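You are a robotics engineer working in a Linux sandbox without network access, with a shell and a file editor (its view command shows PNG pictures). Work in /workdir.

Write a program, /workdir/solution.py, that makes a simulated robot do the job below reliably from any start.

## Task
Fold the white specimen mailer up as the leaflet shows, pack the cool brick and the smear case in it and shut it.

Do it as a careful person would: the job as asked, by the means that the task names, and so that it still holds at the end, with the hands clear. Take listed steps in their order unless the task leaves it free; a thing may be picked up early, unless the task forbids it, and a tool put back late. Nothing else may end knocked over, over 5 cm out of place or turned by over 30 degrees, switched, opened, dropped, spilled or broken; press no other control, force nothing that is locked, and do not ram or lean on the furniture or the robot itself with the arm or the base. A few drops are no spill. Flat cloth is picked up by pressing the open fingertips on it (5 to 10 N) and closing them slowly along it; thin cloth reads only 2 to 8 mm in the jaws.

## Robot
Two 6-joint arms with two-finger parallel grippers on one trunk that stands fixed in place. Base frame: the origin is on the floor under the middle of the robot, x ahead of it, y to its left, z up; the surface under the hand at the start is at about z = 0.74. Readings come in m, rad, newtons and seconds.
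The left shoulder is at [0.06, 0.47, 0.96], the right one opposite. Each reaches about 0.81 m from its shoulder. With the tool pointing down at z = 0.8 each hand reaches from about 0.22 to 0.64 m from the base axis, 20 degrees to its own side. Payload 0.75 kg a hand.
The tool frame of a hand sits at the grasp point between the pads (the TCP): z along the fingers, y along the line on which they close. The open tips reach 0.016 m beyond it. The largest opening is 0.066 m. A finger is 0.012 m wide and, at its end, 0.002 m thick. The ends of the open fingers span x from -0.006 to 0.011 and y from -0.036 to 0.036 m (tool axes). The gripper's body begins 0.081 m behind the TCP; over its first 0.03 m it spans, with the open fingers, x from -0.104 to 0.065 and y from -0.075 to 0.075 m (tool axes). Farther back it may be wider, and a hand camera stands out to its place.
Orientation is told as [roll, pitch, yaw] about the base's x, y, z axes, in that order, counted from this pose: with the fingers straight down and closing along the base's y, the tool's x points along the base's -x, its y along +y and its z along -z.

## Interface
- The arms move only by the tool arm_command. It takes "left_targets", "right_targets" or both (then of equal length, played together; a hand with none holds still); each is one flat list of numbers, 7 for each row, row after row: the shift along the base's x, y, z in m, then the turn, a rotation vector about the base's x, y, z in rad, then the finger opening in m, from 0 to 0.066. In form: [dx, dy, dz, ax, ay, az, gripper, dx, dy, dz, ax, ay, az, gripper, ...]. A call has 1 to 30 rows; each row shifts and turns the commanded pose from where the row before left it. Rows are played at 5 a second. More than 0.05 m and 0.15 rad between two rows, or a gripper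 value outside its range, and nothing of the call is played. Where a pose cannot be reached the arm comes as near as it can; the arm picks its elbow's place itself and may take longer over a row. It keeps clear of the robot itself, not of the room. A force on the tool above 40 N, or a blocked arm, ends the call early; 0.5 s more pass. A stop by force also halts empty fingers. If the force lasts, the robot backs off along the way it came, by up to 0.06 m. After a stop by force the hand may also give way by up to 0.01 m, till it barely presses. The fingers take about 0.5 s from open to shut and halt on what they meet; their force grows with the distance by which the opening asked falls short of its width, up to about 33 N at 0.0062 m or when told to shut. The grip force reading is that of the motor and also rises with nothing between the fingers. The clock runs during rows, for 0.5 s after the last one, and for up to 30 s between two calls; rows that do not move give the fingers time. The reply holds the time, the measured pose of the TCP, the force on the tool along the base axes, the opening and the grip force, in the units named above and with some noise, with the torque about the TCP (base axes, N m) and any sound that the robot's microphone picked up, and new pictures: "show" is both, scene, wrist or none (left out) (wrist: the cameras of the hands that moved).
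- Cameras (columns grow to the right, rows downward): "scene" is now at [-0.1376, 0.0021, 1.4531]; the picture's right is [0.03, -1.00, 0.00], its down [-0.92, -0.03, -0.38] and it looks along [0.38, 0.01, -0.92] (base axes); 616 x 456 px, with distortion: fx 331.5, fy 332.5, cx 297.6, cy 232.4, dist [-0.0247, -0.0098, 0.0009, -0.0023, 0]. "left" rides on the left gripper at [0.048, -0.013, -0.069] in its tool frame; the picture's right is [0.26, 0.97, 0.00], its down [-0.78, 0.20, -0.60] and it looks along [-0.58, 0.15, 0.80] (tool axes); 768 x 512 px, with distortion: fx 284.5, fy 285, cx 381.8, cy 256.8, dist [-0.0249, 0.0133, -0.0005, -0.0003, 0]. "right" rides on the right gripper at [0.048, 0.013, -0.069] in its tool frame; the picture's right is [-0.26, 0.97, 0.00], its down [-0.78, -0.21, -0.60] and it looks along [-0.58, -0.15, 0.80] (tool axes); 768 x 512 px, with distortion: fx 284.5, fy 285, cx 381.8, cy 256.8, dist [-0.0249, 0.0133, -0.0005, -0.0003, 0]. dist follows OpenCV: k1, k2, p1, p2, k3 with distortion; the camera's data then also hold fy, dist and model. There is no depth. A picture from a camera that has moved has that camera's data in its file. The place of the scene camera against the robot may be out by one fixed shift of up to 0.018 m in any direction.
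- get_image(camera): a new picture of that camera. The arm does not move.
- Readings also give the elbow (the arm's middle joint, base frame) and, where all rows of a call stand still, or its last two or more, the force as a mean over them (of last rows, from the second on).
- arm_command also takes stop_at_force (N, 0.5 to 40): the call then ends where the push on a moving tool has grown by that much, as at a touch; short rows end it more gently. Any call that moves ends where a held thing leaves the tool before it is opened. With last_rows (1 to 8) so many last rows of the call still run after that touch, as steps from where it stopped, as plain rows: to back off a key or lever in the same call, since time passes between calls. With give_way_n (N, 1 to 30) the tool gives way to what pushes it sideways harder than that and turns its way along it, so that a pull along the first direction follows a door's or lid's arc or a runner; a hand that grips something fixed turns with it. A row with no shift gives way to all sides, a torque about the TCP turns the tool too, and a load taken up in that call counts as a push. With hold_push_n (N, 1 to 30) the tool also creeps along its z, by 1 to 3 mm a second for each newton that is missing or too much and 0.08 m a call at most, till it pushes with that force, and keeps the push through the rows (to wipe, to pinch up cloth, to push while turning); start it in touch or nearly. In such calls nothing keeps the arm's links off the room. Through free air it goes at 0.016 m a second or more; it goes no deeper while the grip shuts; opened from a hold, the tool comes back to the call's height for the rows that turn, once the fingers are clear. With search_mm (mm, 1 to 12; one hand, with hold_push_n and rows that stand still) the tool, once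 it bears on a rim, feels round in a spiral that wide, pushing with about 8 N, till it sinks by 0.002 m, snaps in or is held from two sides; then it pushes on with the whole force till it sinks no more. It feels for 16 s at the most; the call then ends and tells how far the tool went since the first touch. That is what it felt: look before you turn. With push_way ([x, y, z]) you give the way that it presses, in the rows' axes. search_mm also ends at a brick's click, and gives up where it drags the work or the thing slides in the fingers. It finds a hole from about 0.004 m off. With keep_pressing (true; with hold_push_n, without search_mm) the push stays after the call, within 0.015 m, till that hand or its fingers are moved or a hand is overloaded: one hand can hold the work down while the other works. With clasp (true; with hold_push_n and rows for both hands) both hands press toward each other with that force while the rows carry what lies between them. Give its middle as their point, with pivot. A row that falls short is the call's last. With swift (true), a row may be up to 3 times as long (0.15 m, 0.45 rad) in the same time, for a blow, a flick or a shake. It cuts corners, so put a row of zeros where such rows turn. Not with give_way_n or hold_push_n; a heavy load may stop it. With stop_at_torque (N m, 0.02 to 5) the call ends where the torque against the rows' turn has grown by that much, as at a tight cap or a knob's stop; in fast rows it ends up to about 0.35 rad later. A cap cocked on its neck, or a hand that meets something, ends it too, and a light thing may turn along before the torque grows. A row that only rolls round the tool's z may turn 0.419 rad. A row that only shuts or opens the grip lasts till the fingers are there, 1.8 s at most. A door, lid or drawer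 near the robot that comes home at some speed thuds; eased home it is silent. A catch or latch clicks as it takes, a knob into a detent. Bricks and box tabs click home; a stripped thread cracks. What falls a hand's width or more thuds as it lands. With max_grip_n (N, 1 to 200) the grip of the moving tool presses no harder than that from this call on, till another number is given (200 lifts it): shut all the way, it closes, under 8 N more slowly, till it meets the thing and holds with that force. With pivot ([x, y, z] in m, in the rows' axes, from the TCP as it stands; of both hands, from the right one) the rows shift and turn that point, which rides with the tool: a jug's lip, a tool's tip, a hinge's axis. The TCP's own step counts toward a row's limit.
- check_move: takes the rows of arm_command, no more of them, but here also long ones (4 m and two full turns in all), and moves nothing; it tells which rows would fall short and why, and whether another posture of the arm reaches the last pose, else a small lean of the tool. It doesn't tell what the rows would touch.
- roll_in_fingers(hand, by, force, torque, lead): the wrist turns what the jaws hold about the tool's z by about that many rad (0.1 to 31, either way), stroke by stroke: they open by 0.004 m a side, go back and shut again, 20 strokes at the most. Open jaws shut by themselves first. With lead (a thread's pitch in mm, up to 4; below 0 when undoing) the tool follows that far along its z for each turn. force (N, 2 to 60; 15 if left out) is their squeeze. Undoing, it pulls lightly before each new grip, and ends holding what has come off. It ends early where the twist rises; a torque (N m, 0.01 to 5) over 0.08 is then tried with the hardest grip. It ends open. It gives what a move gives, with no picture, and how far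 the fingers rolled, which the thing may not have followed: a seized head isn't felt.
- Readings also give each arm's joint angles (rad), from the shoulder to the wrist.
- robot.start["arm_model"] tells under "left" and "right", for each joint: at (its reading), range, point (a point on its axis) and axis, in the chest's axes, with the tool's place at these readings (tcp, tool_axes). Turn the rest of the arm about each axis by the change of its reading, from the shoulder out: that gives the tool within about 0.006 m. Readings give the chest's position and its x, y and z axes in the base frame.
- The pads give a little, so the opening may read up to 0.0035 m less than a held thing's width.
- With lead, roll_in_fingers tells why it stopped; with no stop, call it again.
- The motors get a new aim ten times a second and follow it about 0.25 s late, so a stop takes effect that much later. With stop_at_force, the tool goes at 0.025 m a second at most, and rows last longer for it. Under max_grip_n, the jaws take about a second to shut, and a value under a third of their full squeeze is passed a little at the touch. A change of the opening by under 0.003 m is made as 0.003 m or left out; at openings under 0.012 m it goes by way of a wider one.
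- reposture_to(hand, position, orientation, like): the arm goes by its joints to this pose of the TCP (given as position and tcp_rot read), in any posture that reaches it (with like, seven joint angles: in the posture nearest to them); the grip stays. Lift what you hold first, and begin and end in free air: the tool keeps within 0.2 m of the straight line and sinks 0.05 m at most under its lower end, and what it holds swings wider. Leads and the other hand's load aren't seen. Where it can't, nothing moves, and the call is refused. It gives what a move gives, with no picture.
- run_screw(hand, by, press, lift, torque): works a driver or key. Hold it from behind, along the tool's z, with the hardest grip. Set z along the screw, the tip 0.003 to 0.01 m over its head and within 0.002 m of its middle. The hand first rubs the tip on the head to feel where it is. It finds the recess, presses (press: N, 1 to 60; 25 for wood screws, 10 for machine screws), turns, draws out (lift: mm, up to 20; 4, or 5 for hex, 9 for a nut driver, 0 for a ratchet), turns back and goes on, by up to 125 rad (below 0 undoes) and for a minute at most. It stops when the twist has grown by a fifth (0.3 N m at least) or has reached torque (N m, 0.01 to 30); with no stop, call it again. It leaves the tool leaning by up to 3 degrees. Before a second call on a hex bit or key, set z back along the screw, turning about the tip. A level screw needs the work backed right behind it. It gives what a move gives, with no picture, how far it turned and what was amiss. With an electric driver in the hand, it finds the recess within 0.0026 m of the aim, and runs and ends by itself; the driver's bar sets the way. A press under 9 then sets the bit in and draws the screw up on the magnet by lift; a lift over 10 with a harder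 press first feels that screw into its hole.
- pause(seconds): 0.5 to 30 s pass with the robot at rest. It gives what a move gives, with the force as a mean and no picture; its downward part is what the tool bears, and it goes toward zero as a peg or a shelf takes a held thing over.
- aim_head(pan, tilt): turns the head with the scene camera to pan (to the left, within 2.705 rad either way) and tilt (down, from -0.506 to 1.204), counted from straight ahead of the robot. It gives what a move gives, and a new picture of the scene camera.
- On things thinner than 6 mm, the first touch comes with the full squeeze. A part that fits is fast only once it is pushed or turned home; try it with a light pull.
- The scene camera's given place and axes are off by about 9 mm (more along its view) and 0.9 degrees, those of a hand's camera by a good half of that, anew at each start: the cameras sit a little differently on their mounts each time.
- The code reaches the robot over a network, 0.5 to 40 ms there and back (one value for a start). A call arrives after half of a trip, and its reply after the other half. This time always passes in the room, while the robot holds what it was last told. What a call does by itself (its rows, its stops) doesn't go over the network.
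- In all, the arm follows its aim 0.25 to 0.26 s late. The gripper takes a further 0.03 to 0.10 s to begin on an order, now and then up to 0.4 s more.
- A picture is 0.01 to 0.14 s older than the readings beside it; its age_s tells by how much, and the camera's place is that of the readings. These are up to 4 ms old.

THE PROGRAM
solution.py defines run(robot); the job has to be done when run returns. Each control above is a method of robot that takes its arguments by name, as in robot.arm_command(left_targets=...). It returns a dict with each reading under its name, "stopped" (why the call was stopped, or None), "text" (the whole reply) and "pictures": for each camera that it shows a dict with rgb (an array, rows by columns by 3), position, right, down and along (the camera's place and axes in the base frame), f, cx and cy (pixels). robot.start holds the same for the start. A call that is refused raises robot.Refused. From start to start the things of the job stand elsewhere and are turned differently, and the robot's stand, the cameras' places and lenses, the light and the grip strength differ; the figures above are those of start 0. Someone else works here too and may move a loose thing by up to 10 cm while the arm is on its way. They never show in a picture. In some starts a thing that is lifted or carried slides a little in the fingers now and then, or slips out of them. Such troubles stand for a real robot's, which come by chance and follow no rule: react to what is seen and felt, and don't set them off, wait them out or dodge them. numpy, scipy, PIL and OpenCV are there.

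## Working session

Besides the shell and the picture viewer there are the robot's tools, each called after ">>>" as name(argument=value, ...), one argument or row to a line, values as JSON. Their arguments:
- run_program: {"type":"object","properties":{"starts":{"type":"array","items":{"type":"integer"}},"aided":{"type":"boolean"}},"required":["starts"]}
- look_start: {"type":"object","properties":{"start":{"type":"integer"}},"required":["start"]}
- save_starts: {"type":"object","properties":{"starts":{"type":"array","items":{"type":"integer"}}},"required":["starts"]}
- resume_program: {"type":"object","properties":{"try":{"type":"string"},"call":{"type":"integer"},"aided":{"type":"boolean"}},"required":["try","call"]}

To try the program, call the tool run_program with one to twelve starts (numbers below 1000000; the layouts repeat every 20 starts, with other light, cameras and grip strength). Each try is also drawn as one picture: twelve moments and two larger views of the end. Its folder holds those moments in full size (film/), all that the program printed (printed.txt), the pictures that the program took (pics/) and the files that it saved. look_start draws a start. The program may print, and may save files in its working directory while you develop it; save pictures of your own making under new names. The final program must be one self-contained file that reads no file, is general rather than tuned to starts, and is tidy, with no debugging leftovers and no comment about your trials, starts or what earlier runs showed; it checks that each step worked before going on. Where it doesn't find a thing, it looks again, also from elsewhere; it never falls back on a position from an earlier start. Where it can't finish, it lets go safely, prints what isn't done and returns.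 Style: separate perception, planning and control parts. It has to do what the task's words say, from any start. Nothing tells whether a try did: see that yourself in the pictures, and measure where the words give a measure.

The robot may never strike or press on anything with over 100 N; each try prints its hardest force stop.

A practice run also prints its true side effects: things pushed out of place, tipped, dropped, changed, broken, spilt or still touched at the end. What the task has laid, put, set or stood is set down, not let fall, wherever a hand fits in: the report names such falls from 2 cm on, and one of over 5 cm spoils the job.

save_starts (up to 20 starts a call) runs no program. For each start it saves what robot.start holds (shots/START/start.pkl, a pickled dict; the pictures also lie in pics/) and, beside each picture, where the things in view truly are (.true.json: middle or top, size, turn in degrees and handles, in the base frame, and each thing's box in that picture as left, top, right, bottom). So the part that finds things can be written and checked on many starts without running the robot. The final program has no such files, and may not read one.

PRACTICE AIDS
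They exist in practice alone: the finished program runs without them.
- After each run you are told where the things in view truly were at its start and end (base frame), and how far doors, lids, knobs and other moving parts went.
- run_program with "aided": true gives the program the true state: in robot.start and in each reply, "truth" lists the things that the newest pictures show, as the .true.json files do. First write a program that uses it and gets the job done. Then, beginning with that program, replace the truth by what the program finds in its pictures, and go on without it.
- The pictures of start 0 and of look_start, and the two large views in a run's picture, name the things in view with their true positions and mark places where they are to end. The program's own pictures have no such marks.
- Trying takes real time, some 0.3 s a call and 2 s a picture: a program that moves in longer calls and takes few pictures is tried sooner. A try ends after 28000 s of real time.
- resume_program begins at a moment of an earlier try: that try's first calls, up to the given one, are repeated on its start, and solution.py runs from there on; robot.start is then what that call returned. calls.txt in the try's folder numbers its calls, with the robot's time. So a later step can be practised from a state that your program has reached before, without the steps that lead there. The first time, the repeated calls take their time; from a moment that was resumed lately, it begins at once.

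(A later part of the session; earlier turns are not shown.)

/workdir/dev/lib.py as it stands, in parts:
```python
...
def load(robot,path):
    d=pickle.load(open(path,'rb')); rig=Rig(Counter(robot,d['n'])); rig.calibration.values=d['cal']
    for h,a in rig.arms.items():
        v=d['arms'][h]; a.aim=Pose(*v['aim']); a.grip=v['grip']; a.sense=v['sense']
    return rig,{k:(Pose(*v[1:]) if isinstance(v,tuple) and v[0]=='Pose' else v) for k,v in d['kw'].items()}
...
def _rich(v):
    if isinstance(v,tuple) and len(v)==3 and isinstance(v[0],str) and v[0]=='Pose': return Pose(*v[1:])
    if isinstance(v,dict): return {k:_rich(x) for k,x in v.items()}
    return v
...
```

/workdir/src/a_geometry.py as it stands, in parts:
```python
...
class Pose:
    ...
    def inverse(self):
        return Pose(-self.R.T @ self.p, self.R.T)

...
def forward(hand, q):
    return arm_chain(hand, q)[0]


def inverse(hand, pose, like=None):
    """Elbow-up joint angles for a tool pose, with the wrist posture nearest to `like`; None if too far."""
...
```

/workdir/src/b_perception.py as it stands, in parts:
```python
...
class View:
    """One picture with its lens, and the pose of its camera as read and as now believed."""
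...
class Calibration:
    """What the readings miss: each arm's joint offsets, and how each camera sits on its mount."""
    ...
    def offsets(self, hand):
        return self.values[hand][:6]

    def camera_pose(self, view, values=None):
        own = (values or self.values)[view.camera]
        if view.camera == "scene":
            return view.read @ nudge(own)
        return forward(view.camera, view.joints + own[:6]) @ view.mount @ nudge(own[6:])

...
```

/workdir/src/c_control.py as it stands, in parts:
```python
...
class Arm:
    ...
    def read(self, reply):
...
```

>>> run_program(
  starts=[1,3,8,16],
  aided=true,
)

```text
start 1: the program ran to its end; ended at 1017 s after 439 calls; force stops 0; side effects: none; picture: runs/070_start1/film.png
truly, at the start (base frame, m): white specimen mailer middle [0.3, 0.05, 0.741], turned -122.0 degrees; cool brick middle [0.315, 0.365, 0.748], turned -10.0 degrees; white specimen mailer inside top [0.304, 0.048, 0.743], turned -122.0 degrees; smear case middle [0.269, -0.205, 0.748], turned 66.0 degrees; white specimen mailer left inner wall middle [0.403, 0.212, 0.741], turned to 0.0 degrees (shut 90.0, open 0.0); white specimen mailer left wall top middle [0.386, 0.185, 0.741], turned to 0.0 degrees (shut 90.0, open 0.0); white specimen mailer left outer wall middle [0.369, 0.158, 0.741], turned to -0.0 degrees (shut 90.0, open 0.0); white specimen mailer left front ear middle [0.293, 0.196, 0.741], turned to -0.0 degrees (shut 90.0, open 0.0); white specimen mailer left back ear middle [0.436, 0.106, 0.741], turned to 0.0 degrees (shut 90.0, open 0.0); white specimen mailer right back ear middle [0.307, -0.096, 0.741], turned to 0.0 degrees (shut 90.0, open 0.0); white specimen mailer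 right outer wall middle [0.232, -0.058, 0.741], turned to -0.0 degrees (shut 90.0, open 0.0); white specimen mailer right wall top middle [0.215, -0.085, 0.741], turned to 0.0 degrees (shut 90.0, open 0.0); white specimen mailer back wall middle [0.373, 0.004, 0.741], turned to -0.0 degrees (shut 90.0, open 0.0); white specimen mailer right inner wall middle [0.198, -0.112, 0.741], turned to 0.0 degrees (shut 90.0, open 0.0); white specimen mailer right lid wing middle [0.386, -0.133, 0.741], turned to 0.0 degrees (shut 90.0, open 0.0); white specimen mailer front wall middle [0.228, 0.096, 0.741], turned to 0.0 degrees (shut 90.0, open 0.0)
truly, at the end (base frame, m): white specimen mailer middle [0.381, 0.008, 0.741], turned -93.0 degrees; white specimen mailer right wall top middle [0.377, -0.087, 0.8], turned to 88.7 degrees (shut 90.0, open 0.0); white specimen mailer right front ear middle [0.345, -0.085, 0.77], turned to 89.5 degrees (shut 90.0, open 0.0); white specimen mailer left front ear middle [0.354, 0.106, 0.77], turned to 86.3 degrees (shut 90.0, open 0.0); white specimen mailer right lid wing middle [0.378, -0.079, 0.776], turned to 89.7 degrees (shut 90.0, open 0.0); white specimen mailer right outer wall middle [0.377, -0.09, 0.771], turned to 89.5 degrees (shut 90.0, open 0.0); white specimen mailer left lid wing middle [0.386, 0.095, 0.776], turned to 91.4 degrees (shut 90.0, open 0.0); white specimen mailer right inner wall middle [0.377, -0.083, 0.771], turned to 90.6 degrees (shut 90.0, open 0.0); white specimen mailer left back ear middle [0.417, 0.102, 0.769], turned to 89.3 degrees (shut 90.0, open 0.0); white specimen mailer left wall top middle [0.389, 0.168, 0.742], turned to -0.0 degrees (shut 90.0, open 0.0); white specimen mailer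 left outer wall middle [0.387, 0.136, 0.742], turned to 0.3 degrees (shut 90.0, open 0.0); white specimen mailer left inner wall middle [0.39, 0.2, 0.742], turned to 0.0 degrees (shut 90.0, open 0.0); white specimen mailer lid middle [0.382, 0.008, 0.797], turned to 91.1 degrees (shut 90.0, open 0.0); white specimen mailer front wall middle [0.324, 0.011, 0.77], turned to 88.6 degrees (shut 90.0, open 0.0); white specimen mailer tuck flap middle [0.328, 0.011, 0.769], turned to 88.5 degrees (shut 90.0, open 0.0); white specimen mailer back wall middle [0.437, 0.006, 0.771], turned to 91.3 degrees (shut 90.0, open 0.0)
truly, parts that move: white specimen mailer left inner wall turns from 90 (shut) to 0 (open) degrees: 0 at the start, 0 to 0.8 on the way, 0 at the end; white specimen mailer left wall top turns from 90 (shut) to 0 (open) degrees: 0 at the start, -0.4 to 0.6 on the way, -0 at the end; white specimen mailer left outer wall turns from 90 (shut) to 0 (open) degrees: -0 at the start, -1.8 to 1.8 on the way, 0.3 at the end; white specimen mailer left front ear turns from 90 (shut) to 0 (open) degrees: -0 at the start, -28.6 to 149.9 on the way, 86.3 at the end; white specimen mailer left back ear turns from 90 (shut) to 0 (open) degrees: 0 at the start, -46.9 to 150.5 on the way, 89.3 at the end; white specimen mailer right back ear turns from 90 (shut) to 0 (open) degrees: 0 at the start, -46.9 to 155 on the way, 89.5 at the end; white specimen mailer right outer wall turns from 90 (shut) to 0 (open) degrees: -0 at the start, -0 to 90.5 on the way, 89.5 at the end; white specimen mailer right wall top turns from 90 (shut) to 0 (open) degrees: 0 at the start, 0 to 88.8 on the way, 88.7 at the end
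survey off [ 3.22 -1.65 -0.04] -0.73
#85 box [300.  28.] -18.7
#94 box [304.  20.] -15.3
#106 box [302.  23.] -16.0 back=-0 lid=5
#121 box [407.   3.] 1.4 back=44 lid=4
#135 box [404.   8.] 2.0 front=32? back=44 lid=4
#155 box [404.   8.] 2.2 front=32 back=86 lid=-30?
#170 box [406.   9.] 2.9 front=89? back=86? lid=-30? LBE=-21 LFE=-13 RBE=-21 RFE=-13
#191 box [407.   9.] 2.7 front=89? back=86? lid=-30? LBE=90 LFE=89 RBE=-21 RFE=-13
#212 box [407.   9.] 2.7 front=89? back=86? lid=-30? LBE=90 LFE=89 RBE=92 RFE=87
#231 box [406.   9.] 2.9 front=89? back=89? lid=-30? LBE=90 LFE=89 RBE=92 RFE=87
  <254 arm_command> stopped in row 27 (right hand): the held thing left the tool
  <258 arm_command> heard: click, click
#267 box [398.  13.] 5.5 front=89? back=89? lid=-30? RO=90 RT=81 RI=98
#312 box [390.   9.] 1.8 front=89? back=89? lid=-24 LO=0 LT=-0 LI=0
#333 box [390.   8.] -1.1 lid=-24?
#354 box [390.   8.] -1.1 lid=-24?
  <381 arm_command> stopped in row 1 (right hand): the held thing left the tool
#392 box [387.   6.] -3.2 lid=-24? tuck=63 RW=90
#419 box [386.   6.] -2.7 lid=-24? tuck=63 LW=91 RW=90
#439 box [385.   7.] -2.7 lid=91 tuck=88

start 3: the program ran to its end; ended at 177 s after 100 calls; force stops 1, the hardest at 40 N; side effects: none; picture: runs/070_start3/film.png
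truly, at the start (base frame, m): white specimen mailer middle [0.325, -0.107, 0.741], turned -93.0 degrees; cool brick middle [0.267, 0.186, 0.748], turned -101.0 degrees; white specimen mailer inside top [0.329, -0.107, 0.743], turned -93.0 degrees; smear case middle [0.313, -0.568, 0.748], turned 140.0 degrees; white specimen mailer right inner wall middle [0.313, -0.299, 0.741], turned to 0.0 degrees (shut 90.0, open 0.0); white specimen mailer right wall top middle [0.315, -0.267, 0.741], turned to 0.0 degrees (shut 90.0, open 0.0); white specimen mailer left outer wall middle [0.333, 0.02, 0.741], turned to -0.0 degrees (shut 90.0, open 0.0); white specimen mailer left front ear middle [0.248, 0.017, 0.741], turned to -0.0 degrees (shut 90.0, open 0.0); white specimen mailer left wall top middle [0.335, 0.052, 0.741], turned to 0.0 degrees (shut 90.0, open 0.0); white specimen mailer right outer wall middle [0.317, -0.235, 0.741], turned to -0.0 degrees (shut 90.0, open 0.0); white specimen mailer left inner wall middle [0.337, 0.084, 0.741], turned to 0.0 degrees (shut 90.0, open 0.0); white specimen mailer right back ear middle [0.402, -0.232, 0.741], turned to 0.0 degrees (shut 90.0, open 0.0); white specimen mailer left back ear middle [0.416, 0.007, 0.741], turned to 0.0 degrees (shut 90.0, open 0.0); white specimen mailer front wall middle [0.24, -0.102, 0.741], turned to 0.0 degrees (shut 90.0, open 0.0); white specimen mailer right front ear middle [0.234, -0.222, 0.741], turned to -0.0 degrees (shut 90.0, open 0.0); white specimen mailer right lid wing middle [0.489, -0.226, 0.741], turned to 0.0 degrees (shut 90.0, open 0.0)
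truly, at the end (base frame, m): white specimen mailer middle [0.307, 0.02, 0.742], turned -102.0 degrees; cool brick middle [0.365, 0.47, 0.748], turned -89.0 degrees; white specimen mailer inside top [0.311, 0.019, 0.743], turned -102.0 degrees; smear case middle [0.313, -0.568, 0.748], turned 140.0 degrees; white specimen mailer front wall middle [0.224, 0.037, 0.742], turned to 0.8 degrees (shut 90.0, open 0.0); white specimen mailer left front ear middle [0.249, 0.154, 0.742], turned to 0.1 degrees (shut 90.0, open 0.0); white specimen mailer tuck flap middle [0.552, -0.031, 0.745], turned to 0.0 degrees (shut 90.0, open 0.0); white specimen mailer right lid wing middle [0.452, -0.12, 0.748], turned to 14.4 degrees (shut 90.0, open 0.0); white specimen mailer left outer wall middle [0.333, 0.145, 0.742], turned to 0.2 degrees (shut 90.0, open 0.0); white specimen mailer back wall middle [0.391, 0.002, 0.742], turned to -1.2 degrees (shut 90.0, open 0.0); white specimen mailer lid middle [0.473, -0.015, 0.743], turned to 2.3 degrees (shut 90.0, open 0.0); white specimen mailer right outer wall middle [0.281, -0.105, 0.742], turned to 0.0 degrees (shut 90.0, open 0.0); white specimen mailer left wall top middle [0.34, 0.176, 0.742], turned to 0.1 degrees (shut 90.0, open 0.0); leaflet middle [0.718, -0.201, 0.873], turned -96.0 degrees; white specimen mailer right wall top middle [0.275, -0.137, 0.742], turned to 0.1 degrees (shut 90.0, open 0.0); white specimen mailer left back ear middle [0.414, 0.12, 0.742], turned to 0.0 degrees (shut 90.0, open 0.0)
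truly, parts that move: white specimen mailer right inner wall turns from 90 (shut) to 0 (open) degrees: 0 at the start, 0 to 0 on the way, -0 at the end; white specimen mailer right wall top turns from 90 (shut) to 0 (open) degrees: 0 at the start, 0 to 0.1 on the way, 0.1 at the end; white specimen mailer left outer wall turns from 90 (shut) to 0 (open) degrees: -0 at the start, -0 to 0.2 on the way, 0.2 at the end; white specimen mailer left front ear turns from 90 (shut) to 0 (open) degrees: -0 at the start, -0 to 0.1 on the way, 0.1 at the end; white specimen mailer left wall top turns from 90 (shut) to 0 (open) degrees: 0 at the start, 0 to 0.1 on the way, 0.1 at the end; white specimen mailer right outer wall turns from 90 (shut) to 0 (open) degrees: -0 at the start, -0 to -0 on the way, 0 at the end; white specimen mailer left inner wall turns from 90 (shut) to 0 (open) degrees: 0 at the start, 0 to 0 on the way, -0 at the end; white specimen mailer right back ear turns from 90 (shut) to 0 (open) degrees: 0 at the start, 0 to 0 on the way, 0 at the end
survey off [-0.42  5.97  0.59] 0.33
#72 box [310.  14.] -14.3
  <81 arm_command> stops so far: 1, the hardest at 40 N stopped in row 3 (left hand): the force on the tool passed its limit at 40 N (the readings are from after the stop)
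#84 box [307.  17.] -15.5 back=-0 lid=3
  <85 arm_command> stops so far: 1, the hardest at 40 N
  <86 arm_command> stops so far: 1, the hardest at 40 N
  <87 arm_command> stops so far: 1, the hardest at 40 N
  <88 arm_command> stops so far: 1, the hardest at 40 N
  <89 arm_command> stops so far: 1, the hardest at 40 N
  <90 arm_command> stops so far: 1, the hardest at 40 N
  <91 arm_command> stops so far: 1, the hardest at 40 N
  <92 pause> stops so far: 1, the hardest at 40 N
  <93 arm_command> stops so far: 1, the hardest at 40 N
  <94 arm_command> stops so far: 1, the hardest at 40 N
  <95 arm_command> stops so far: 1, the hardest at 40 N
  <96 arm_command> stops so far: 1, the hardest at 40 N
#99 box [306.  26.] -12.0 back=-1 lid=2
  <100 arm_command> left hand out of reach, approached as far as the arm can: row 9 (row 9: the arm would meet the robot's body; short by 0.014 m and 0.035 rad) stops so far: 1, the hardest at 40 N
UNFINISHED the left hand was stopped on its way

start 8: the program ran to its end; ended at 411 s after 185 calls; force stops 0; side effects: post box left side is still touched; picture: runs/070_start8/film.png
truly, at the start (base frame, m): white specimen mailer middle [0.27, -0.028, 0.741], turned -74.0 degrees; cool brick middle [0.23, 0.35, 0.748], turned -82.0 degrees; white specimen mailer inside top [0.274, -0.026, 0.743], turned -74.0 degrees; smear case middle [0.459, -0.21, 0.748], turned -139.0 degrees; white specimen mailer left lid wing middle [0.403, 0.124, 0.741], turned to 0.0 degrees (shut 90.0, open 0.0); white specimen mailer right outer wall middle [0.305, -0.15, 0.741], turned to -0.0 degrees (shut 90.0, open 0.0); white specimen mailer right back ear middle [0.384, -0.119, 0.741], turned to 0.0 degrees (shut 90.0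, open 0.0); white specimen mailer left back ear middle [0.317, 0.111, 0.741], turned to 0.0 degrees (shut 90.0, open 0.0); white specimen mailer right wall top middle [0.314, -0.181, 0.741], turned to 0.0 degrees (shut 90.0, open 0.0); white specimen mailer right inner wall middle [0.323, -0.212, 0.741], turned to 0.0 degrees (shut 90.0, open 0.0); white specimen mailer back wall middle [0.352, -0.004, 0.741], turned to -0.0 degrees (shut 90.0, open 0.0); white specimen mailer right front ear middle [0.222, -0.166, 0.741], turned to -0.0 degrees (shut 90.0, open 0.0); white specimen mailer right lid wing middle [0.463, -0.085, 0.741], turned to 0.0 degrees (shut 90.0, open 0.0); white specimen mailer left wall top middle [0.225, 0.126, 0.741], turned to 0.0 degrees (shut 90.0, open 0.0); white specimen mailer lid middle [0.433, 0.019, 0.741], turned to -0.0 degrees (shut 90.0, open 0.0); white specimen mailer left inner wall middle [0.217, 0.157, 0.741], turned to 0.0 degrees (shut 90.0, open 0.0)
truly, at the end (base frame, m): white specimen mailer middle [0.402, 0.026, 0.742], turned -79.0 degrees; cool brick middle [0.23, 0.35, 0.748], turned -82.0 degrees; white specimen mailer inside top [0.406, 0.027, 0.743], turned -79.0 degrees; smear case middle [0.36, -0.472, 0.748], turned -180.0 degrees; white specimen mailer left outer wall middle [0.378, 0.151, 0.741], turned to -0.0 degrees (shut 90.0, open 0.0); white specimen mailer left wall top middle [0.372, 0.183, 0.742], turned to 0.6 degrees (shut 90.0, open 0.0); white specimen mailer left front ear middle [0.348, 0.114, 0.773], turned to 86.9 degrees (shut 90.0, open 0.0); white specimen mailer left back ear middle [0.425, 0.127, 0.776], turned to 90.5 degrees (shut 90.0, open 0.0); white specimen mailer left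 inner wall middle [0.366, 0.214, 0.742], turned to 0.7 degrees (shut 90.0, open 0.0); white specimen mailer left lid wing middle [0.493, 0.154, 0.837], turned to -0.0 degrees (shut 90.0, open 0.0); white specimen mailer back wall middle [0.466, 0.038, 0.769], turned to 71.3 degrees (shut 90.0, open 0.0); white specimen mailer front wall middle [0.342, 0.015, 0.77], turned to 81.2 degrees (shut 90.0, open 0.0); white specimen mailer right front ear middle [0.359, -0.103, 0.768], turned to -13.4 degrees (shut 90.0, open 0.0); white specimen mailer lid middle [0.513, 0.047, 0.836], turned to -25.1 degrees (shut 90.0, open 0.0); white specimen mailer right wall top middle [0.431, -0.131, 0.742], turned to 0.8 degrees (shut 90.0, open 0.0); white specimen mailer right outer wall middle [0.425, -0.099, 0.742], turned to 0.0 degrees (shut 90.0, open 0.0)
truly, parts that move: white specimen mailer left lid wing turns from 90 (shut) to 0 (open) degrees: 0 at the start, 0 to 0 on the way, -0 at the end; white specimen mailer right outer wall turns from 90 (shut) to 0 (open) degrees: -0 at the start, -0 to 2.4 on the way, 0 at the end; white specimen mailer right back ear turns from 90 (shut) to 0 (open) degrees: 0 at the start, -25.9 to 0 on the way, -10 at the end; white specimen mailer left back ear turns from 90 (shut) to 0 (open) degrees: 0 at the start, -25.9 to 151.8 on the way, 90.5 at the end; white specimen mailer right wall top turns from 90 (shut) to 0 (open) degrees: 0 at the start, 0 to 0.9 on the way, 0.8 at the end; white specimen mailer right inner wall turns from 90 (shut) to 0 (open) degrees: 0 at the start, 0 to 0.6 on the way, 0.6 at the end; white specimen mailer back wall turns from 90 (shut) to 0 (open) degrees: -0 at the start, -0 to 81.4 on the way, 71.3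 at the end; white specimen mailer right front ear turns from 90 (shut) to 0 (open) degrees: -0 at the start, -31.8 to 1 on the way, -13.4 at the end
survey off [-1.95  2.09 -0.2 ] 0.05
  <54 arm_command> left hand out of reach, approached as far as the arm can: row 2 (row 2: the arm would meet the robot's body; short by 0.007 m and 0.0 rad)
  <55 arm_command> left hand out of reach, approached as far as the arm can: row 1 (row 1: the arm would meet the robot's body; short by 0.006 m and 0.0 rad)
#84 box [303.  15.] -13.6
#96 box [299.  20.] -15.3 back=0 lid=2
#111 box [399.   6.] 5.9 back=44 lid=5
#125 box [392.  22.] 9.3 front=32? back=46 lid=4
#143 box [397.  27.] 10.0 front=33 back=81 lid=-30?
#160 box [399.  27.] 10.4 front=89? back=81? lid=-30? LBE=-10 LFE=-13 RBE=-10 RFE=-13
#181 box [400.  28.] 10.2 front=89? back=81? lid=-30? LBE=90 LFE=87 RBE=-10 RFE=-13
UNFINISHED the right hand cannot reach [ 0.54 -0.11  0.79]

start 16: the program ran to its end; ended at 89 s after 57 calls; force stops 0; side effects: none; picture: runs/070_start16/film.png
truly, at the start (base frame, m): white specimen mailer middle [0.357, -0.165, 0.741], turned -99.0 degrees; cool brick middle [0.434, 0.214, 0.748], turned -1.0 degrees; white specimen mailer inside top [0.361, -0.166, 0.743], turned -99.0 degrees; smear case middle [0.419, -0.454, 0.748], turned 26.0 degrees; white specimen mailer left inner wall middle [0.386, 0.024, 0.741], turned to 0.0 degrees (shut 90.0, open 0.0); white specimen mailer left wall top middle [0.381, -0.007, 0.741], turned to 0.0 degrees (shut 90.0, open 0.0); white specimen mailer left outer wall middle [0.376, -0.039, 0.741], turned to -0.0 degrees (shut 90.0, open 0.0); white specimen mailer left front ear middle [0.292, -0.034, 0.741], turned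 to -0.0 degrees (shut 90.0, open 0.0); white specimen mailer right inner wall middle [0.329, -0.355, 0.741], turned to 0.0 degrees (shut 90.0, open 0.0); white specimen mailer right wall top middle [0.333, -0.324, 0.741], turned to 0.0 degrees (shut 90.0, open 0.0); white specimen mailer right back ear middle [0.422, -0.297, 0.741], turned to 0.0 degrees (shut 90.0, open 0.0); white specimen mailer left back ear middle [0.458, -0.06, 0.741], turned to 0.0 degrees (shut 90.0, open 0.0); white specimen mailer right outer wall middle [0.338, -0.292, 0.741], turned to -0.0 degrees (shut 90.0, open 0.0); white specimen mailer right lid wing middle [0.509, -0.298, 0.741], turned to 0.0 degrees (shut 90.0, open 0.0); white specimen mailer right front ear middle [0.256, -0.271, 0.741], turned to -0.0 degrees (shut 90.0, open 0.0); white specimen mailer front wall middle [0.273, -0.153, 0.741], turned to 0.0 degrees (shut 90.0, open 0.0)
truly, at the end (base frame, m): white specimen mailer middle [0.357, -0.165, 0.741], turned -99.0 degrees; cool brick middle [0.428, 0.139, 0.748], turned -3.0 degrees; white specimen mailer inside top [0.361, -0.166, 0.743], turned -99.0 degrees; smear case middle [0.419, -0.454, 0.748], turned 26.0 degrees; white specimen mailer left inner wall middle [0.386, 0.024, 0.741], turned to 0.0 degrees (shut 90.0, open 0.0); white specimen mailer left wall top middle [0.381, -0.007, 0.741], turned to 0.0 degrees (shut 90.0, open 0.0); white specimen mailer right inner wall middle [0.329, -0.355, 0.741], turned to 0.0 degrees (shut 90.0, open 0.0); white specimen mailer left outer wall middle [0.376, -0.039, 0.741], turned to -0.0 degrees (shut 90.0, open 0.0); white specimen mailer right wall top middle [0.333, -0.324, 0.741], turned to 0.0 degrees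 (shut 90.0, open 0.0); white specimen mailer left back ear middle [0.458, -0.06, 0.741], turned to 0.0 degrees (shut 90.0, open 0.0); white specimen mailer right outer wall middle [0.338, -0.292, 0.741], turned to -0.0 degrees (shut 90.0, open 0.0); white specimen mailer right front ear middle [0.256, -0.271, 0.741], turned to -0.0 degrees (shut 90.0, open 0.0); white specimen mailer left front ear middle [0.292, -0.034, 0.741], turned to -0.0 degrees (shut 90.0, open 0.0); white specimen mailer right back ear middle [0.422, -0.297, 0.741], turned to 0.0 degrees (shut 90.0, open 0.0); white specimen mailer left lid wing middle [0.542, -0.084, 0.741], turned to 0.0 degrees (shut 90.0, open 0.0); white specimen mailer right lid wing middle [0.509, -0.298, 0.741], turned to 0.0 degrees (shut 90.0, open 0.0)
truly, parts that move: white specimen mailer left inner wall turns from 90 (shut) to 0 (open) degrees: 0 at the start, 0 to 0 on the way, 0 at the end; white specimen mailer left wall top turns from 90 (shut) to 0 (open) degrees: 0 at the start, 0 to 0 on the way, 0 at the end; white specimen mailer left outer wall turns from 90 (shut) to 0 (open) degrees: -0 at the start, -0 to -0 on the way, -0 at the end; white specimen mailer left front ear turns from 90 (shut) to 0 (open) degrees: -0 at the start, -0 to -0 on the way, -0 at the end; white specimen mailer right inner wall turns from 90 (shut) to 0 (open) degrees: 0 at the start, 0 to 0 on the way, 0 at the end; white specimen mailer right wall top turns from 90 (shut) to 0 (open) degrees: 0 at the start, 0 to 0 on the way, 0 at the end; white specimen mailer right back ear turns from 90 (shut) to 0 (open) degrees: 0 at the start, 0 to 0 on the way, 0 at the end; white specimen mailer left back ear turns from 90 (shut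) to 0 (open) degrees: 0 at the start, 0 to 0 on the way, 0 at the end
survey off [-3.53  1.29  0.15] 0.63
UNFINISHED the left hand cannot reach [0.36 0.47 0.81]
```

```bash
cd /workdir && cat > dev/log.py <<'E'
"""python3 dev/log.py RUNDIR a b : tips in the believed box frame, forces"""
import os,sys; run=os.path.abspath(sys.argv[1]); os.chdir('/tmp')
exec(open('/workdir/dev/lib.py').read())
L=pickle.load(open(run+'/log.pkl','rb')); S=pickle.load(open(run+'/states.pkl','rb'))
np.set_printoptions(precision=1,suppress=True,linewidth=200,formatter={'float':lambda x:f'{x:.1f}'})
for e in L:
    if int(sys.argv[2])<=e['n']<=int(sys.argv[3]):
        d=_rich(S[min(k for k in S if k>=e['n'])]); B=d['notes']['B']; cal=d['cal']; out=[]
        for h in HANDS:
            T=forward(h,e[h]['q']+cal[h][:6]); G=forward(h,d['arms'][h]['goal']+cal[h][:6]); t=B.inverse()@T@TIP*1000
            out.append(f"{h[0].upper() if h in e['moved'] else h[0]}{t} e{t-B.inverse()@G@TIP*1000} F{e[h]['F'].round().astype(int)}")
        print(e['n'],*out,'' if e['ok'] else 'STOP')
E
echo start1; python3 dev/log.py runs/070_start1 232 246;  python3 dev/log.py runs/070_start1 268 282; echo start3; python3 dev/log.py runs/070_start3 73 90
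```

```text
start1
232 L[-15.0 36.6 32.3] e[0.0 0.0 0.0] F[-3  2  1] r[-66.6 -140.4 175.6] e[0.1 -0.0 -0.2] F[ 4  2 -1] 
233 L[-17.6 37.7 7.4] e[0.0 0.0 0.0] F[-1  0  2] r[-66.6 -140.4 175.6] e[0.1 -0.0 -0.2] F[ 3  2 -1] 
234 L[-16.4 37.8 4.3] e[-0.4 0.8 -0.3] F[ 0 -3 16] r[-66.6 -140.4 175.6] e[0.1 -0.0 -0.2] F[ 3  2 -1] 
235 l[-16.5 37.8 4.2] e[-0.5 0.8 -0.4] F[ 1 -2 18] R[-4.5 -208.0 28.0] e[0.0 0.0 0.0] F[-4 -1  1] 
236 l[-16.6 37.8 4.2] e[-0.6 0.8 -0.4] F[ 2 -3 16] R[-4.3 -209.7 12.2] e[0.0 0.0 0.0] F[1 1 1] 
237 l[-16.4 37.9 4.2] e[-0.4 0.9 -0.4] F[ 1 -4 16] R[-6.2 -208.9 5.4] e[-0.7 -0.6 -1.8] F[-2 -1  6] 
238 l[-16.4 38.2 4.1] e[-0.4 1.2 -0.5] F[ 0  0 19] R[-7.6 -199.8 6.1] e[-2.1 1.6 -1.1] F[ -3 -10   3] 
239 l[-16.0 39.3 4.0] e[-0.0 2.3 -0.6] F[-2  0 21] R[-6.0 -174.9 56.2] e[-0.5 8.0 4.3] F[ 1 -6  3] 
241 l[-16.0 39.2 4.0] e[-0.0 2.2 -0.6] F[-1  1 21] R[-5.8 -211.4 52.7] e[0.0 0.0 0.0] F[ 3  2 -3] 
242 l[-16.0 39.3 4.0] e[-0.0 2.3 -0.6] F[ 0  0 20] R[-5.7 -214.3 19.7] e[0.0 0.0 0.0] F[-2 -1  2] 
243 l[-16.0 39.3 4.0] e[-0.0 2.3 -0.6] F[-1  0 20] R[-5.5 -213.6 16.3] e[0.0 0.0 0.0] F[-2 -2  1] 
244 l[-16.0 39.3 4.0] e[-0.0 2.3 -0.6] F[-1  0 21] R[-8.1 -184.7 18.1] e[-2.6 5.5 1.7] F[-2 -2  1] 
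245 l[-16.0 39.3 4.0] e[-0.0 2.3 -0.6] F[-1  2 20] R[-2.9 -71.2 121.6] e[2.1 -26.3 13.3] F[-2 -4  2] 
246 l[-16.0 39.3 4.0] e[-0.0 2.3 -0.6] F[-1  0 19] R[-2.8 -45.3 111.7] e[2.2 -0.4 3.4] F[-4 -4  3] 
268 l[-51.4 137.5 175.5] e[0.0 0.1 0.0] F[ 4 -3 -1] R[-15.7 -37.5 30.6] e[0.0 0.0 0.0] F[-2 -4  1] 
269 l[-51.4 137.5 175.5] e[0.0 0.1 0.0] F[ 4 -2  0] R[-15.7 -36.6 9.7] e[0.0 0.0 0.0] F[0 1 2] 
270 l[-51.4 137.5 175.5] e[0.0 0.1 0.0] F[ 3 -3 -1] R[-17.8 -37.5 3.8] e[-1.8 -0.5 -0.8] F[ 1  3 17] 
271 L[-3.7 207.3 28.4] e[0.0 0.0 0.0] F[-3  1  0] r[-18.0 -37.7 3.7] e[-2.0 -0.7 -0.8] F[ 1  4 17] 
272 L[-7.2 209.1 11.8] e[0.0 0.0 0.0] F[ 0 -1  2] r[-18.0 -37.7 3.7] e[-2.0 -0.7 -0.8] F[ 2  4 17] 
273 L[-5.6 208.8 7.1] e[-0.1 0.4 -0.1] F[-2  0  2] r[-18.0 -37.7 3.7] e[-2.0 -0.7 -0.8] F[ 3  3 18] 
274 L[-8.3 198.1 7.0] e[-2.8 -3.2 -0.2] F[-3  7  2] r[-18.0 -38.0 3.7] e[-2.0 -1.0 -0.9] F[ 1  2 19] 
275 L[-12.2 170.8 53.0] e[-6.7 -12.1 1.0] F[ 0  0 -4] r[-17.9 -38.7 3.8] e[-1.9 -1.7 -0.8] F[ 1  2 20] 
277 L[-6.1 213.1 50.6] e[0.0 0.0 0.0] F[ 4 -2 -1] r[-17.9 -38.7 3.8] e[-1.9 -1.7 -0.8] F[ 1  2 20] 
278 L[-5.1 214.6 22.7] e[0.0 0.0 0.0] F[-2  1  2] r[-17.9 -38.7 3.8] e[-1.9 -1.7 -0.8] F[ 0  2 20] 
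279 L[-4.4 213.1 16.0] e[0.0 0.0 0.0] F[-2  1  1] r[-17.9 -38.7 3.8] e[-1.9 -1.7 -0.8] F[ 1  3 21] 
280 L[-7.6 186.5 17.8] e[-2.1 -3.6 1.4] F[-2  2  2] r[-17.9 -39.2 3.8] e[-1.9 -2.2 -0.7] F[ 0  0 21] 
281 L[-2.6 69.3 122.0] e[2.4 24.5 13.7] F[-3  2  1] r[-18.0 -39.6 3.8] e[-2.0 -2.6 -0.7] F[ 0  2 21] 
282 L[-4.5 44.9 110.1] e[0.5 0.0 1.9] F[-2  1  1] r[-18.0 -39.6 3.8] e[-2.0 -2.6 -0.7] F[ 0  1 20] 
start3
73 l[27.6 128.5 29.3] e[-0.0 0.1 0.1] F[ 0  0 -3] R[187.4 -95.4 40.1] e[0.0 0.0 0.0] F[-4 -3  1] 
74 L[-9.0 9.0 30.0] e[0.0 0.0 0.0] F[ 4 -5 -3] r[187.3 -95.3 40.1] e[-0.0 0.1 0.0] F[-4 -3  1] 
75 L[-8.7 10.6 10.3] e[0.0 0.0 0.0] F[-3  3  2] r[187.3 -95.3 40.1] e[-0.0 0.1 0.0] F[-4 -2  1] 
76 L[-8.0 9.2 5.1] e[0.0 -0.8 0.1] F[ 1 -4 18] r[187.4 -95.4 40.1] e[0.0 0.0 0.0] F[-4 -3  1] 
77 l[-8.0 9.2 5.1] e[0.0 -0.8 0.1] F[ 2 -3 18] R[190.3 -93.9 16.5] e[0.0 0.0 0.0] F[-2 -2  1] 
78 l[-8.0 9.2 5.1] e[0.0 -0.8 0.1] F[ 2 -5 18] R[189.5 -95.1 11.0] e[1.3 0.4 0.9] F[1 2 5] 
79 L[-9.1 10.5 4.9] e[-1.1 0.5 -0.1] F[-3  0 25] R[180.2 -95.0 11.2] e[-2.3 -1.5 1.1] F[14 -3 -2] 
80 l[-10.6 11.6 4.8] e[-2.6 1.6 -0.2] F[-4  2 25] R[157.8 -95.5 81.4] e[-5.5 -2.0 -2.8] F[11 -5  1] 
81 L[-9.4 11.1 6.4] e[0.0 0.0 0.0] F[-1  0  0] R[158.9 -92.7 84.2] e[0.0 0.0 0.0] F[2 2 1] STOP
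85 l[-5.8 9.1 6.5] e[0.0 -0.0 0.0] F[0 2 1] R[175.6 -135.4 52.4] e[0.0 0.0 0.0] F[0 0 1] 
86 l[-5.8 9.1 6.5] e[0.0 -0.0 0.0] F[1 1 0] R[177.9 -128.9 36.1] e[0.0 0.0 0.0] F[-3 -2  3] 
87 l[-5.8 9.1 6.5] e[0.0 -0.0 0.0] F[0 1 0] R[178.6 -125.4 30.7] e[0.0 0.0 0.0] F[-3 -2  2] 
88 l[-5.8 9.1 6.5] e[0.0 -0.0 0.0] F[ 0  1 -1] R[178.7 -106.0 30.4] e[0.7 -0.5 -0.1] F[-3 -2  2] 
89 l[-4.9 10.0 6.2] e[0.9 0.9 -0.2] F[0 2 0] R[143.4 -105.6 82.2] e[-0.8 0.5 -0.6] F[-2 -1  3] 
90 l[-4.9 10.0 6.2] e[0.9 0.9 -0.2] F[0 1 0] R[143.1 -105.4 82.1] e[-1.2 0.6 -0.8] F[-2 -1  2] 
```

```bash
cd /workdir && echo start8; python3 dev/log.py runs/070_start8 97 140 | cut -c1-150; echo start1;  python3 dev/log.py runs/070_start1 139 152 | cut -d' ' -f1,10-
```

```text
start8
97 l[-5.6 10.3 2.9] e[-2.5 4.0 -2.1] F[ 0  4 22] R[176.3 -134.3 53.0] e[0.0 0.0 0.0] F[0 0 0] 
98 l[-5.6 10.3 2.8] e[-2.4 3.9 -2.1] F[-1  3 22] R[179.2 -128.2 35.6] e[0.0 0.0 0.0] F[-2 -1  1] 
99 l[-5.6 10.3 2.8] e[-2.4 3.9 -2.1] F[-1  4 22] R[178.2 -125.3 31.1] e[0.0 0.0 0.0] F[-2 -2  2] 
100 l[-5.5 10.2 2.8] e[-2.3 3.9 -2.2] F[ 0  4 23] R[182.6 -109.9 29.9] e[4.6 -4.4 -0.6] F[-4 -4  5] 
101 l[-4.9 10.8 2.7] e[-1.7 4.4 -2.3] F[ 0  2 24] R[149.8 -111.8 79.5] e[5.6 -5.8 -3.4] F[-2 -5  2] 
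102 l[-3.5 12.1 2.7] e[-0.3 5.8 -2.3] F[ 0  2 22] R[154.0 -114.0 79.6] e[9.8 -8.0 -3.3] F[-2 -5  1] 
103 l[-3.6 12.1 2.7] e[-0.4 5.8 -2.3] F[ 0  3 23] R[101.8 -117.5 118.3] e[24.1 -10.9 -3.0] F[ 7 -4 -8] 
105 l[-3.0 12.5 2.8] e[0.1 6.2 -2.2] F[ 0  4 22] R[147.9 -113.9 92.2] e[10.4 -7.3 0.5] F[-2 -8  4] 
106 L[-2.7 13.1 27.3] e[0.0 0.0 0.0] F[ 2 -3 -4] r[139.1 -108.1 92.3] e[1.7 -1.5 0.5] F[-2 -2  2] 
107 L[-48.3 176.5 163.2] e[0.0 0.0 0.0] F[ 2 -3 -1] r[139.1 -108.1 92.3] e[1.7 -1.5 0.5] F[-1 -1  3] 
108 l[-48.3 176.7 163.2] e[-0.0 0.2 0.0] F[ 4 -4 -1] R[272.8 -54.5 91.3] e[-1.7 2.0 0.9] F[-6 -1  2] 
112 L[-78.2 -19.3 29.4] e[0.0 0.0 0.0] F[-1  5  2] r[136.9 -125.6 91.3] e[-0.7 2.2 0.9] F[-5 -1  4] 
113 L[-78.1 -20.3 10.4] e[0.0 0.0 0.0] F[-1  4  1] r[136.9 -125.6 91.3] e[-0.7 2.2 0.9] F[-4 -1  4] 
114 L[-78.6 -20.8 2.6] e[-0.6 -0.8 -1.7] F[ 4 -8 14] r[137.1 -126.0 91.2] e[-0.5 1.9 0.9] F[-4  0  3] 
115 l[-77.9 -18.4 2.8] e[0.1 1.6 -1.5] F[ 2 -3 20] R[-9.7 -122.3 212.7] e[37.9 -15.7 -3.1] F[ 6 -4 -3] 
116 l[-77.9 -18.3 2.8] e[0.1 1.7 -1.5] F[ 1 -3 20] R[-29.9 -122.9 215.1] e[17.8 -16.3 -0.7] F[ 6 -5 -3] 
118 l[-74.3 -17.0 2.8] e[3.7 3.0 -1.5] F[ 4 -5 18] R[57.0 -113.2 186.0] e[4.3 -6.6 -0.4] F[-3 -4  2] 
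119 L[-74.1 -15.3 25.2] e[0.0 0.0 0.0] F[ 2 -4 -3] r[53.3 -108.4 185.7] e[0.7 -1.8 -0.8] F[-3 -1  2] 
120 L[-69.1 303.8 224.7] e[0.0 0.0 0.0] F[ 3 -3  0] r[53.3 -108.4 185.7] e[0.7 -1.8 -0.8] F[-2 -1  2] 
121 l[-69.6 303.9 224.7] e[-0.5 0.1 -0.0] F[ 3 -2  0] R[137.4 -105.0 90.9] e[-1.6 1.6 0.5] F[-6 -1  3] 
122 L[-64.7 139.2 174.5] e[0.0 0.0 0.0] F[0 0 2] r[137.7 -105.0 90.7] e[-1.3 1.6 0.4] F[-5 -1  4] 
126 L[-0.2 176.1 31.1] e[0.0 0.0 0.0] F[0 0 2] r[135.6 -129.5 90.6] e[-1.1 1.6 0.3] F[-5 -2  4] 
127 L[0.6 175.8 10.1] e[0.0 0.0 0.0] F[-3  2  2] r[135.7 -129.7 90.6] e[-1.1 1.5 0.3] F[-6 -3  3] 
128 L[0.8 175.9 2.8] e[0.8 0.9 -2.6] F[ 4  0 17] r[135.3 -129.2 90.5] e[-1.4 2.0 0.2] F[-5 -1  3] 
129 l[0.9 176.5 2.6] e[0.9 1.5 -2.7] F[ 1  1 17] R[15.5 -125.7 116.0] e[20.9 -19.1 9.8] F[ 7 -4  1] 
130 l[0.7 177.1 2.5] e[0.7 2.1 -2.8] F[ 1  2 17] R[21.0 -124.9 102.6] e[10.9 -18.3 1.2] F[ -4 -13  16] 
131 l[1.1 178.0 2.5] e[1.1 3.0 -2.9] F[-1  2 18] R[4.9 -123.1 96.6] e[9.6 -16.5 3.6] F[ -4 -12  20] 
133 l[1.1 178.2 2.5] e[1.1 3.2 -2.9] F[ 0  4 18] R[3.4 -122.7 94.5] e[8.1 -16.1 1.5] F[ -4 -14  20] 
135 l[0.9 179.1 2.4] e[0.9 4.1 -3.0] F[ 0  1 18] R[3.7 -121.7 95.4] e[8.4 -15.1 2.4] F[-1 -9  6] 
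137 l[0.8 179.4 2.3] e[0.8 4.4 -3.0] F[-2  1 20] R[90.6 -119.3 116.9] e[8.3 -12.7 0.5] F[-4 -5  3] 
138 l[0.8 179.3 2.4] e[0.8 4.3 -3.0] F[-1  2 19] R[82.5 -106.3 116.6] e[0.1 0.3 0.2] F[-2 -2  2] 
139 l[0.8 179.3 2.4] e[0.8 4.3 -3.0] F[-1  3 19] R[50.8 -175.7 155.6] e[0.0 0.0 0.0] F[ 4  2 -3] 
140 l[0.8 179.3 2.4] e[0.8 4.3 -3.0] F[ 0  2 18] R[-64.5 -140.2 175.0] e[0.0 0.0 0.0] F[5 3 0] 
start1
139 -3 21] R[7.1 -110.7 117.6] e[12.5 -4.1 11.4] F[6 2 2] 
140 -5 19] R[13.2 -110.0 104.6] e[3.1 -3.4 3.1] F[-3 -4 17] 
141 -3 18] R[-4.4 -109.2 99.3] e[0.3 -2.6 6.3] F[-5 -9 22] 
143 -3 20] R[-5.7 -109.1 97.2] e[-1.0 -2.5 4.2] F[-6 -7 21] 
145 -3 19] R[-6.7 -109.1 95.6] e[-2.0 -2.5 2.6] F[-7 -9 24] 
147 23] R[-7.4 -108.9 94.2] e[-2.7 -2.3 1.2] F[-3 -5  9] 
149 26] R[86.6 -110.1 117.9] e[4.2 -3.5 1.4] F[-4 -4  3] 
150 25] R[84.4 -108.0 115.5] e[2.1 -1.4 -0.9] F[-3 -2  2] 
151 -1 26] R[52.2 -175.9 155.5] e[0.0 0.0 0.0] F[ 3  1 -4] 
152 24] R[-64.9 -140.4 174.7] e[0.0 0.0 0.0] F[ 3  3 -1] 
```

View /workdir/runs/070_start8/film.png

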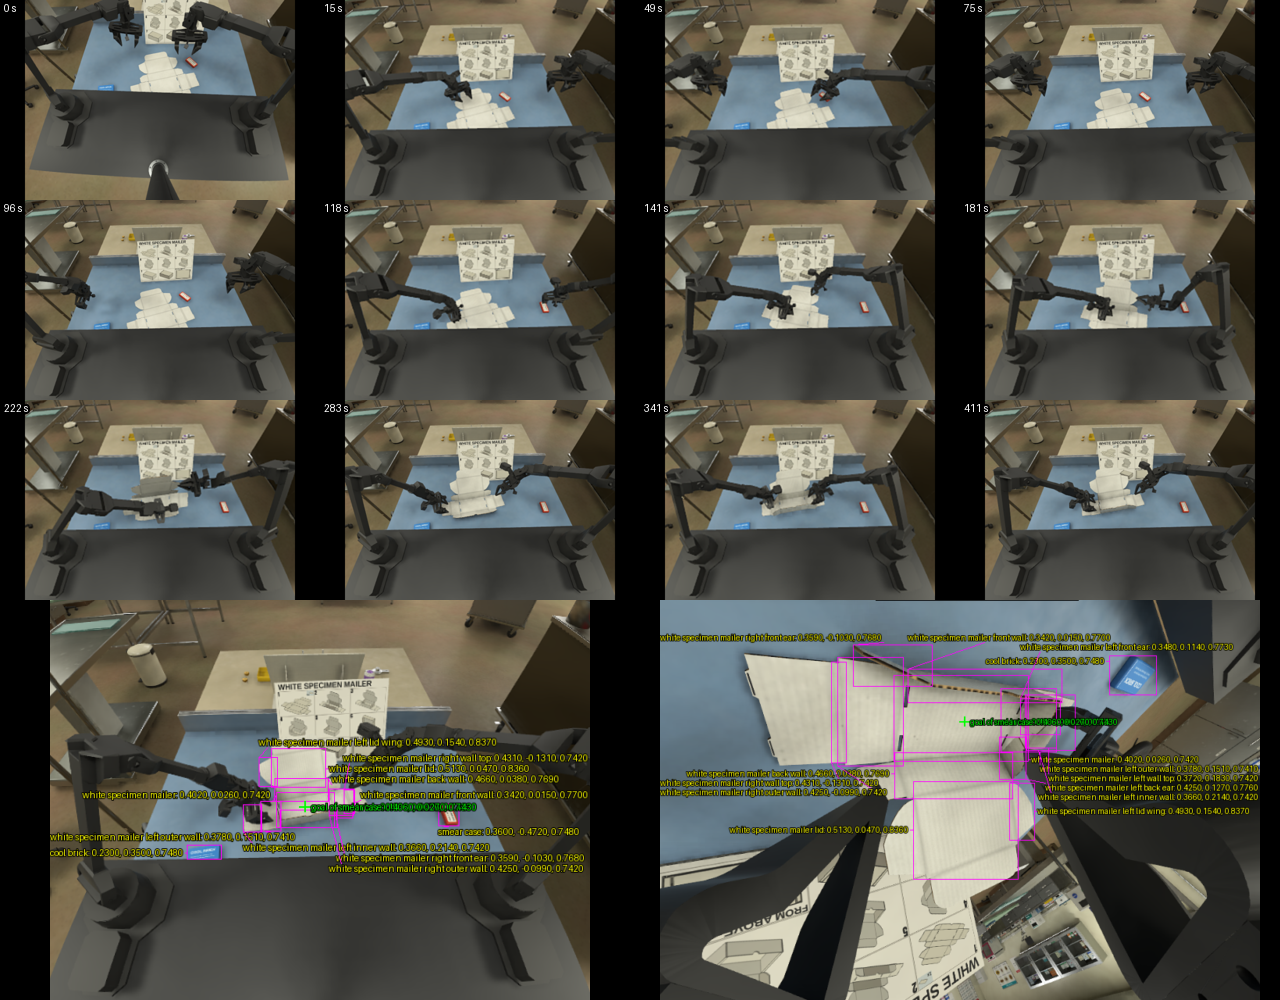

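```bash
cd /workdir && cat > dev/rec.py <<'E'
import os; os.chdir('/tmp')
exec(open('/workdir/dev/lib.py').read())
def rec(path):
    d=_rich(pickle.load(open(path if path[0]=='/' else glob.glob('/workdir/runs/'+path+'*.pkl')[0],'rb'))); cal=Calibration(); cal.values=d['cal']; d['views']={}
    for c,p in d['pics'].items():
        p=dict(p,rgb=cv2.imdecode(p['rgb'],1)[...,::-1].copy()); a=d['arms'].get(c)
        v=View(c,p,a['joints'],a['reading']) if a else View(c,p); v.pose=cal.camera_pose(v); d['views'][c]=v
        v.arms={h:(a['joints']+cal.offsets(h),a['width']) for h,a in d['arms'].items()}
    return d
E
cat > /tmp/q.py <<'E'
exec(open('/workdir/dev/rec.py').read())
rows=[]
for ks in (('212','106'),('419','439')):
    rows.append(np.hstack([rec('070_start1/m_'+k)['views']['right'].raw[::-1,::-1,::-1] for k in ks]))
rows.append(np.hstack([cv2.resize(rec('070_start1/m_'+k)['views']['scene'].raw[130:290,200:392,::-1],None,fx=2,fy=2,interpolation=cv2.INTER_CUBIC) for k in ('212','135','419','439')]))
cv2.imwrite('/tmp/a.png',np.vstack(rows))
E
python3 /tmp/q.py; ls runs/070_start1/*.pkl | wc -l
```

```text
28
```

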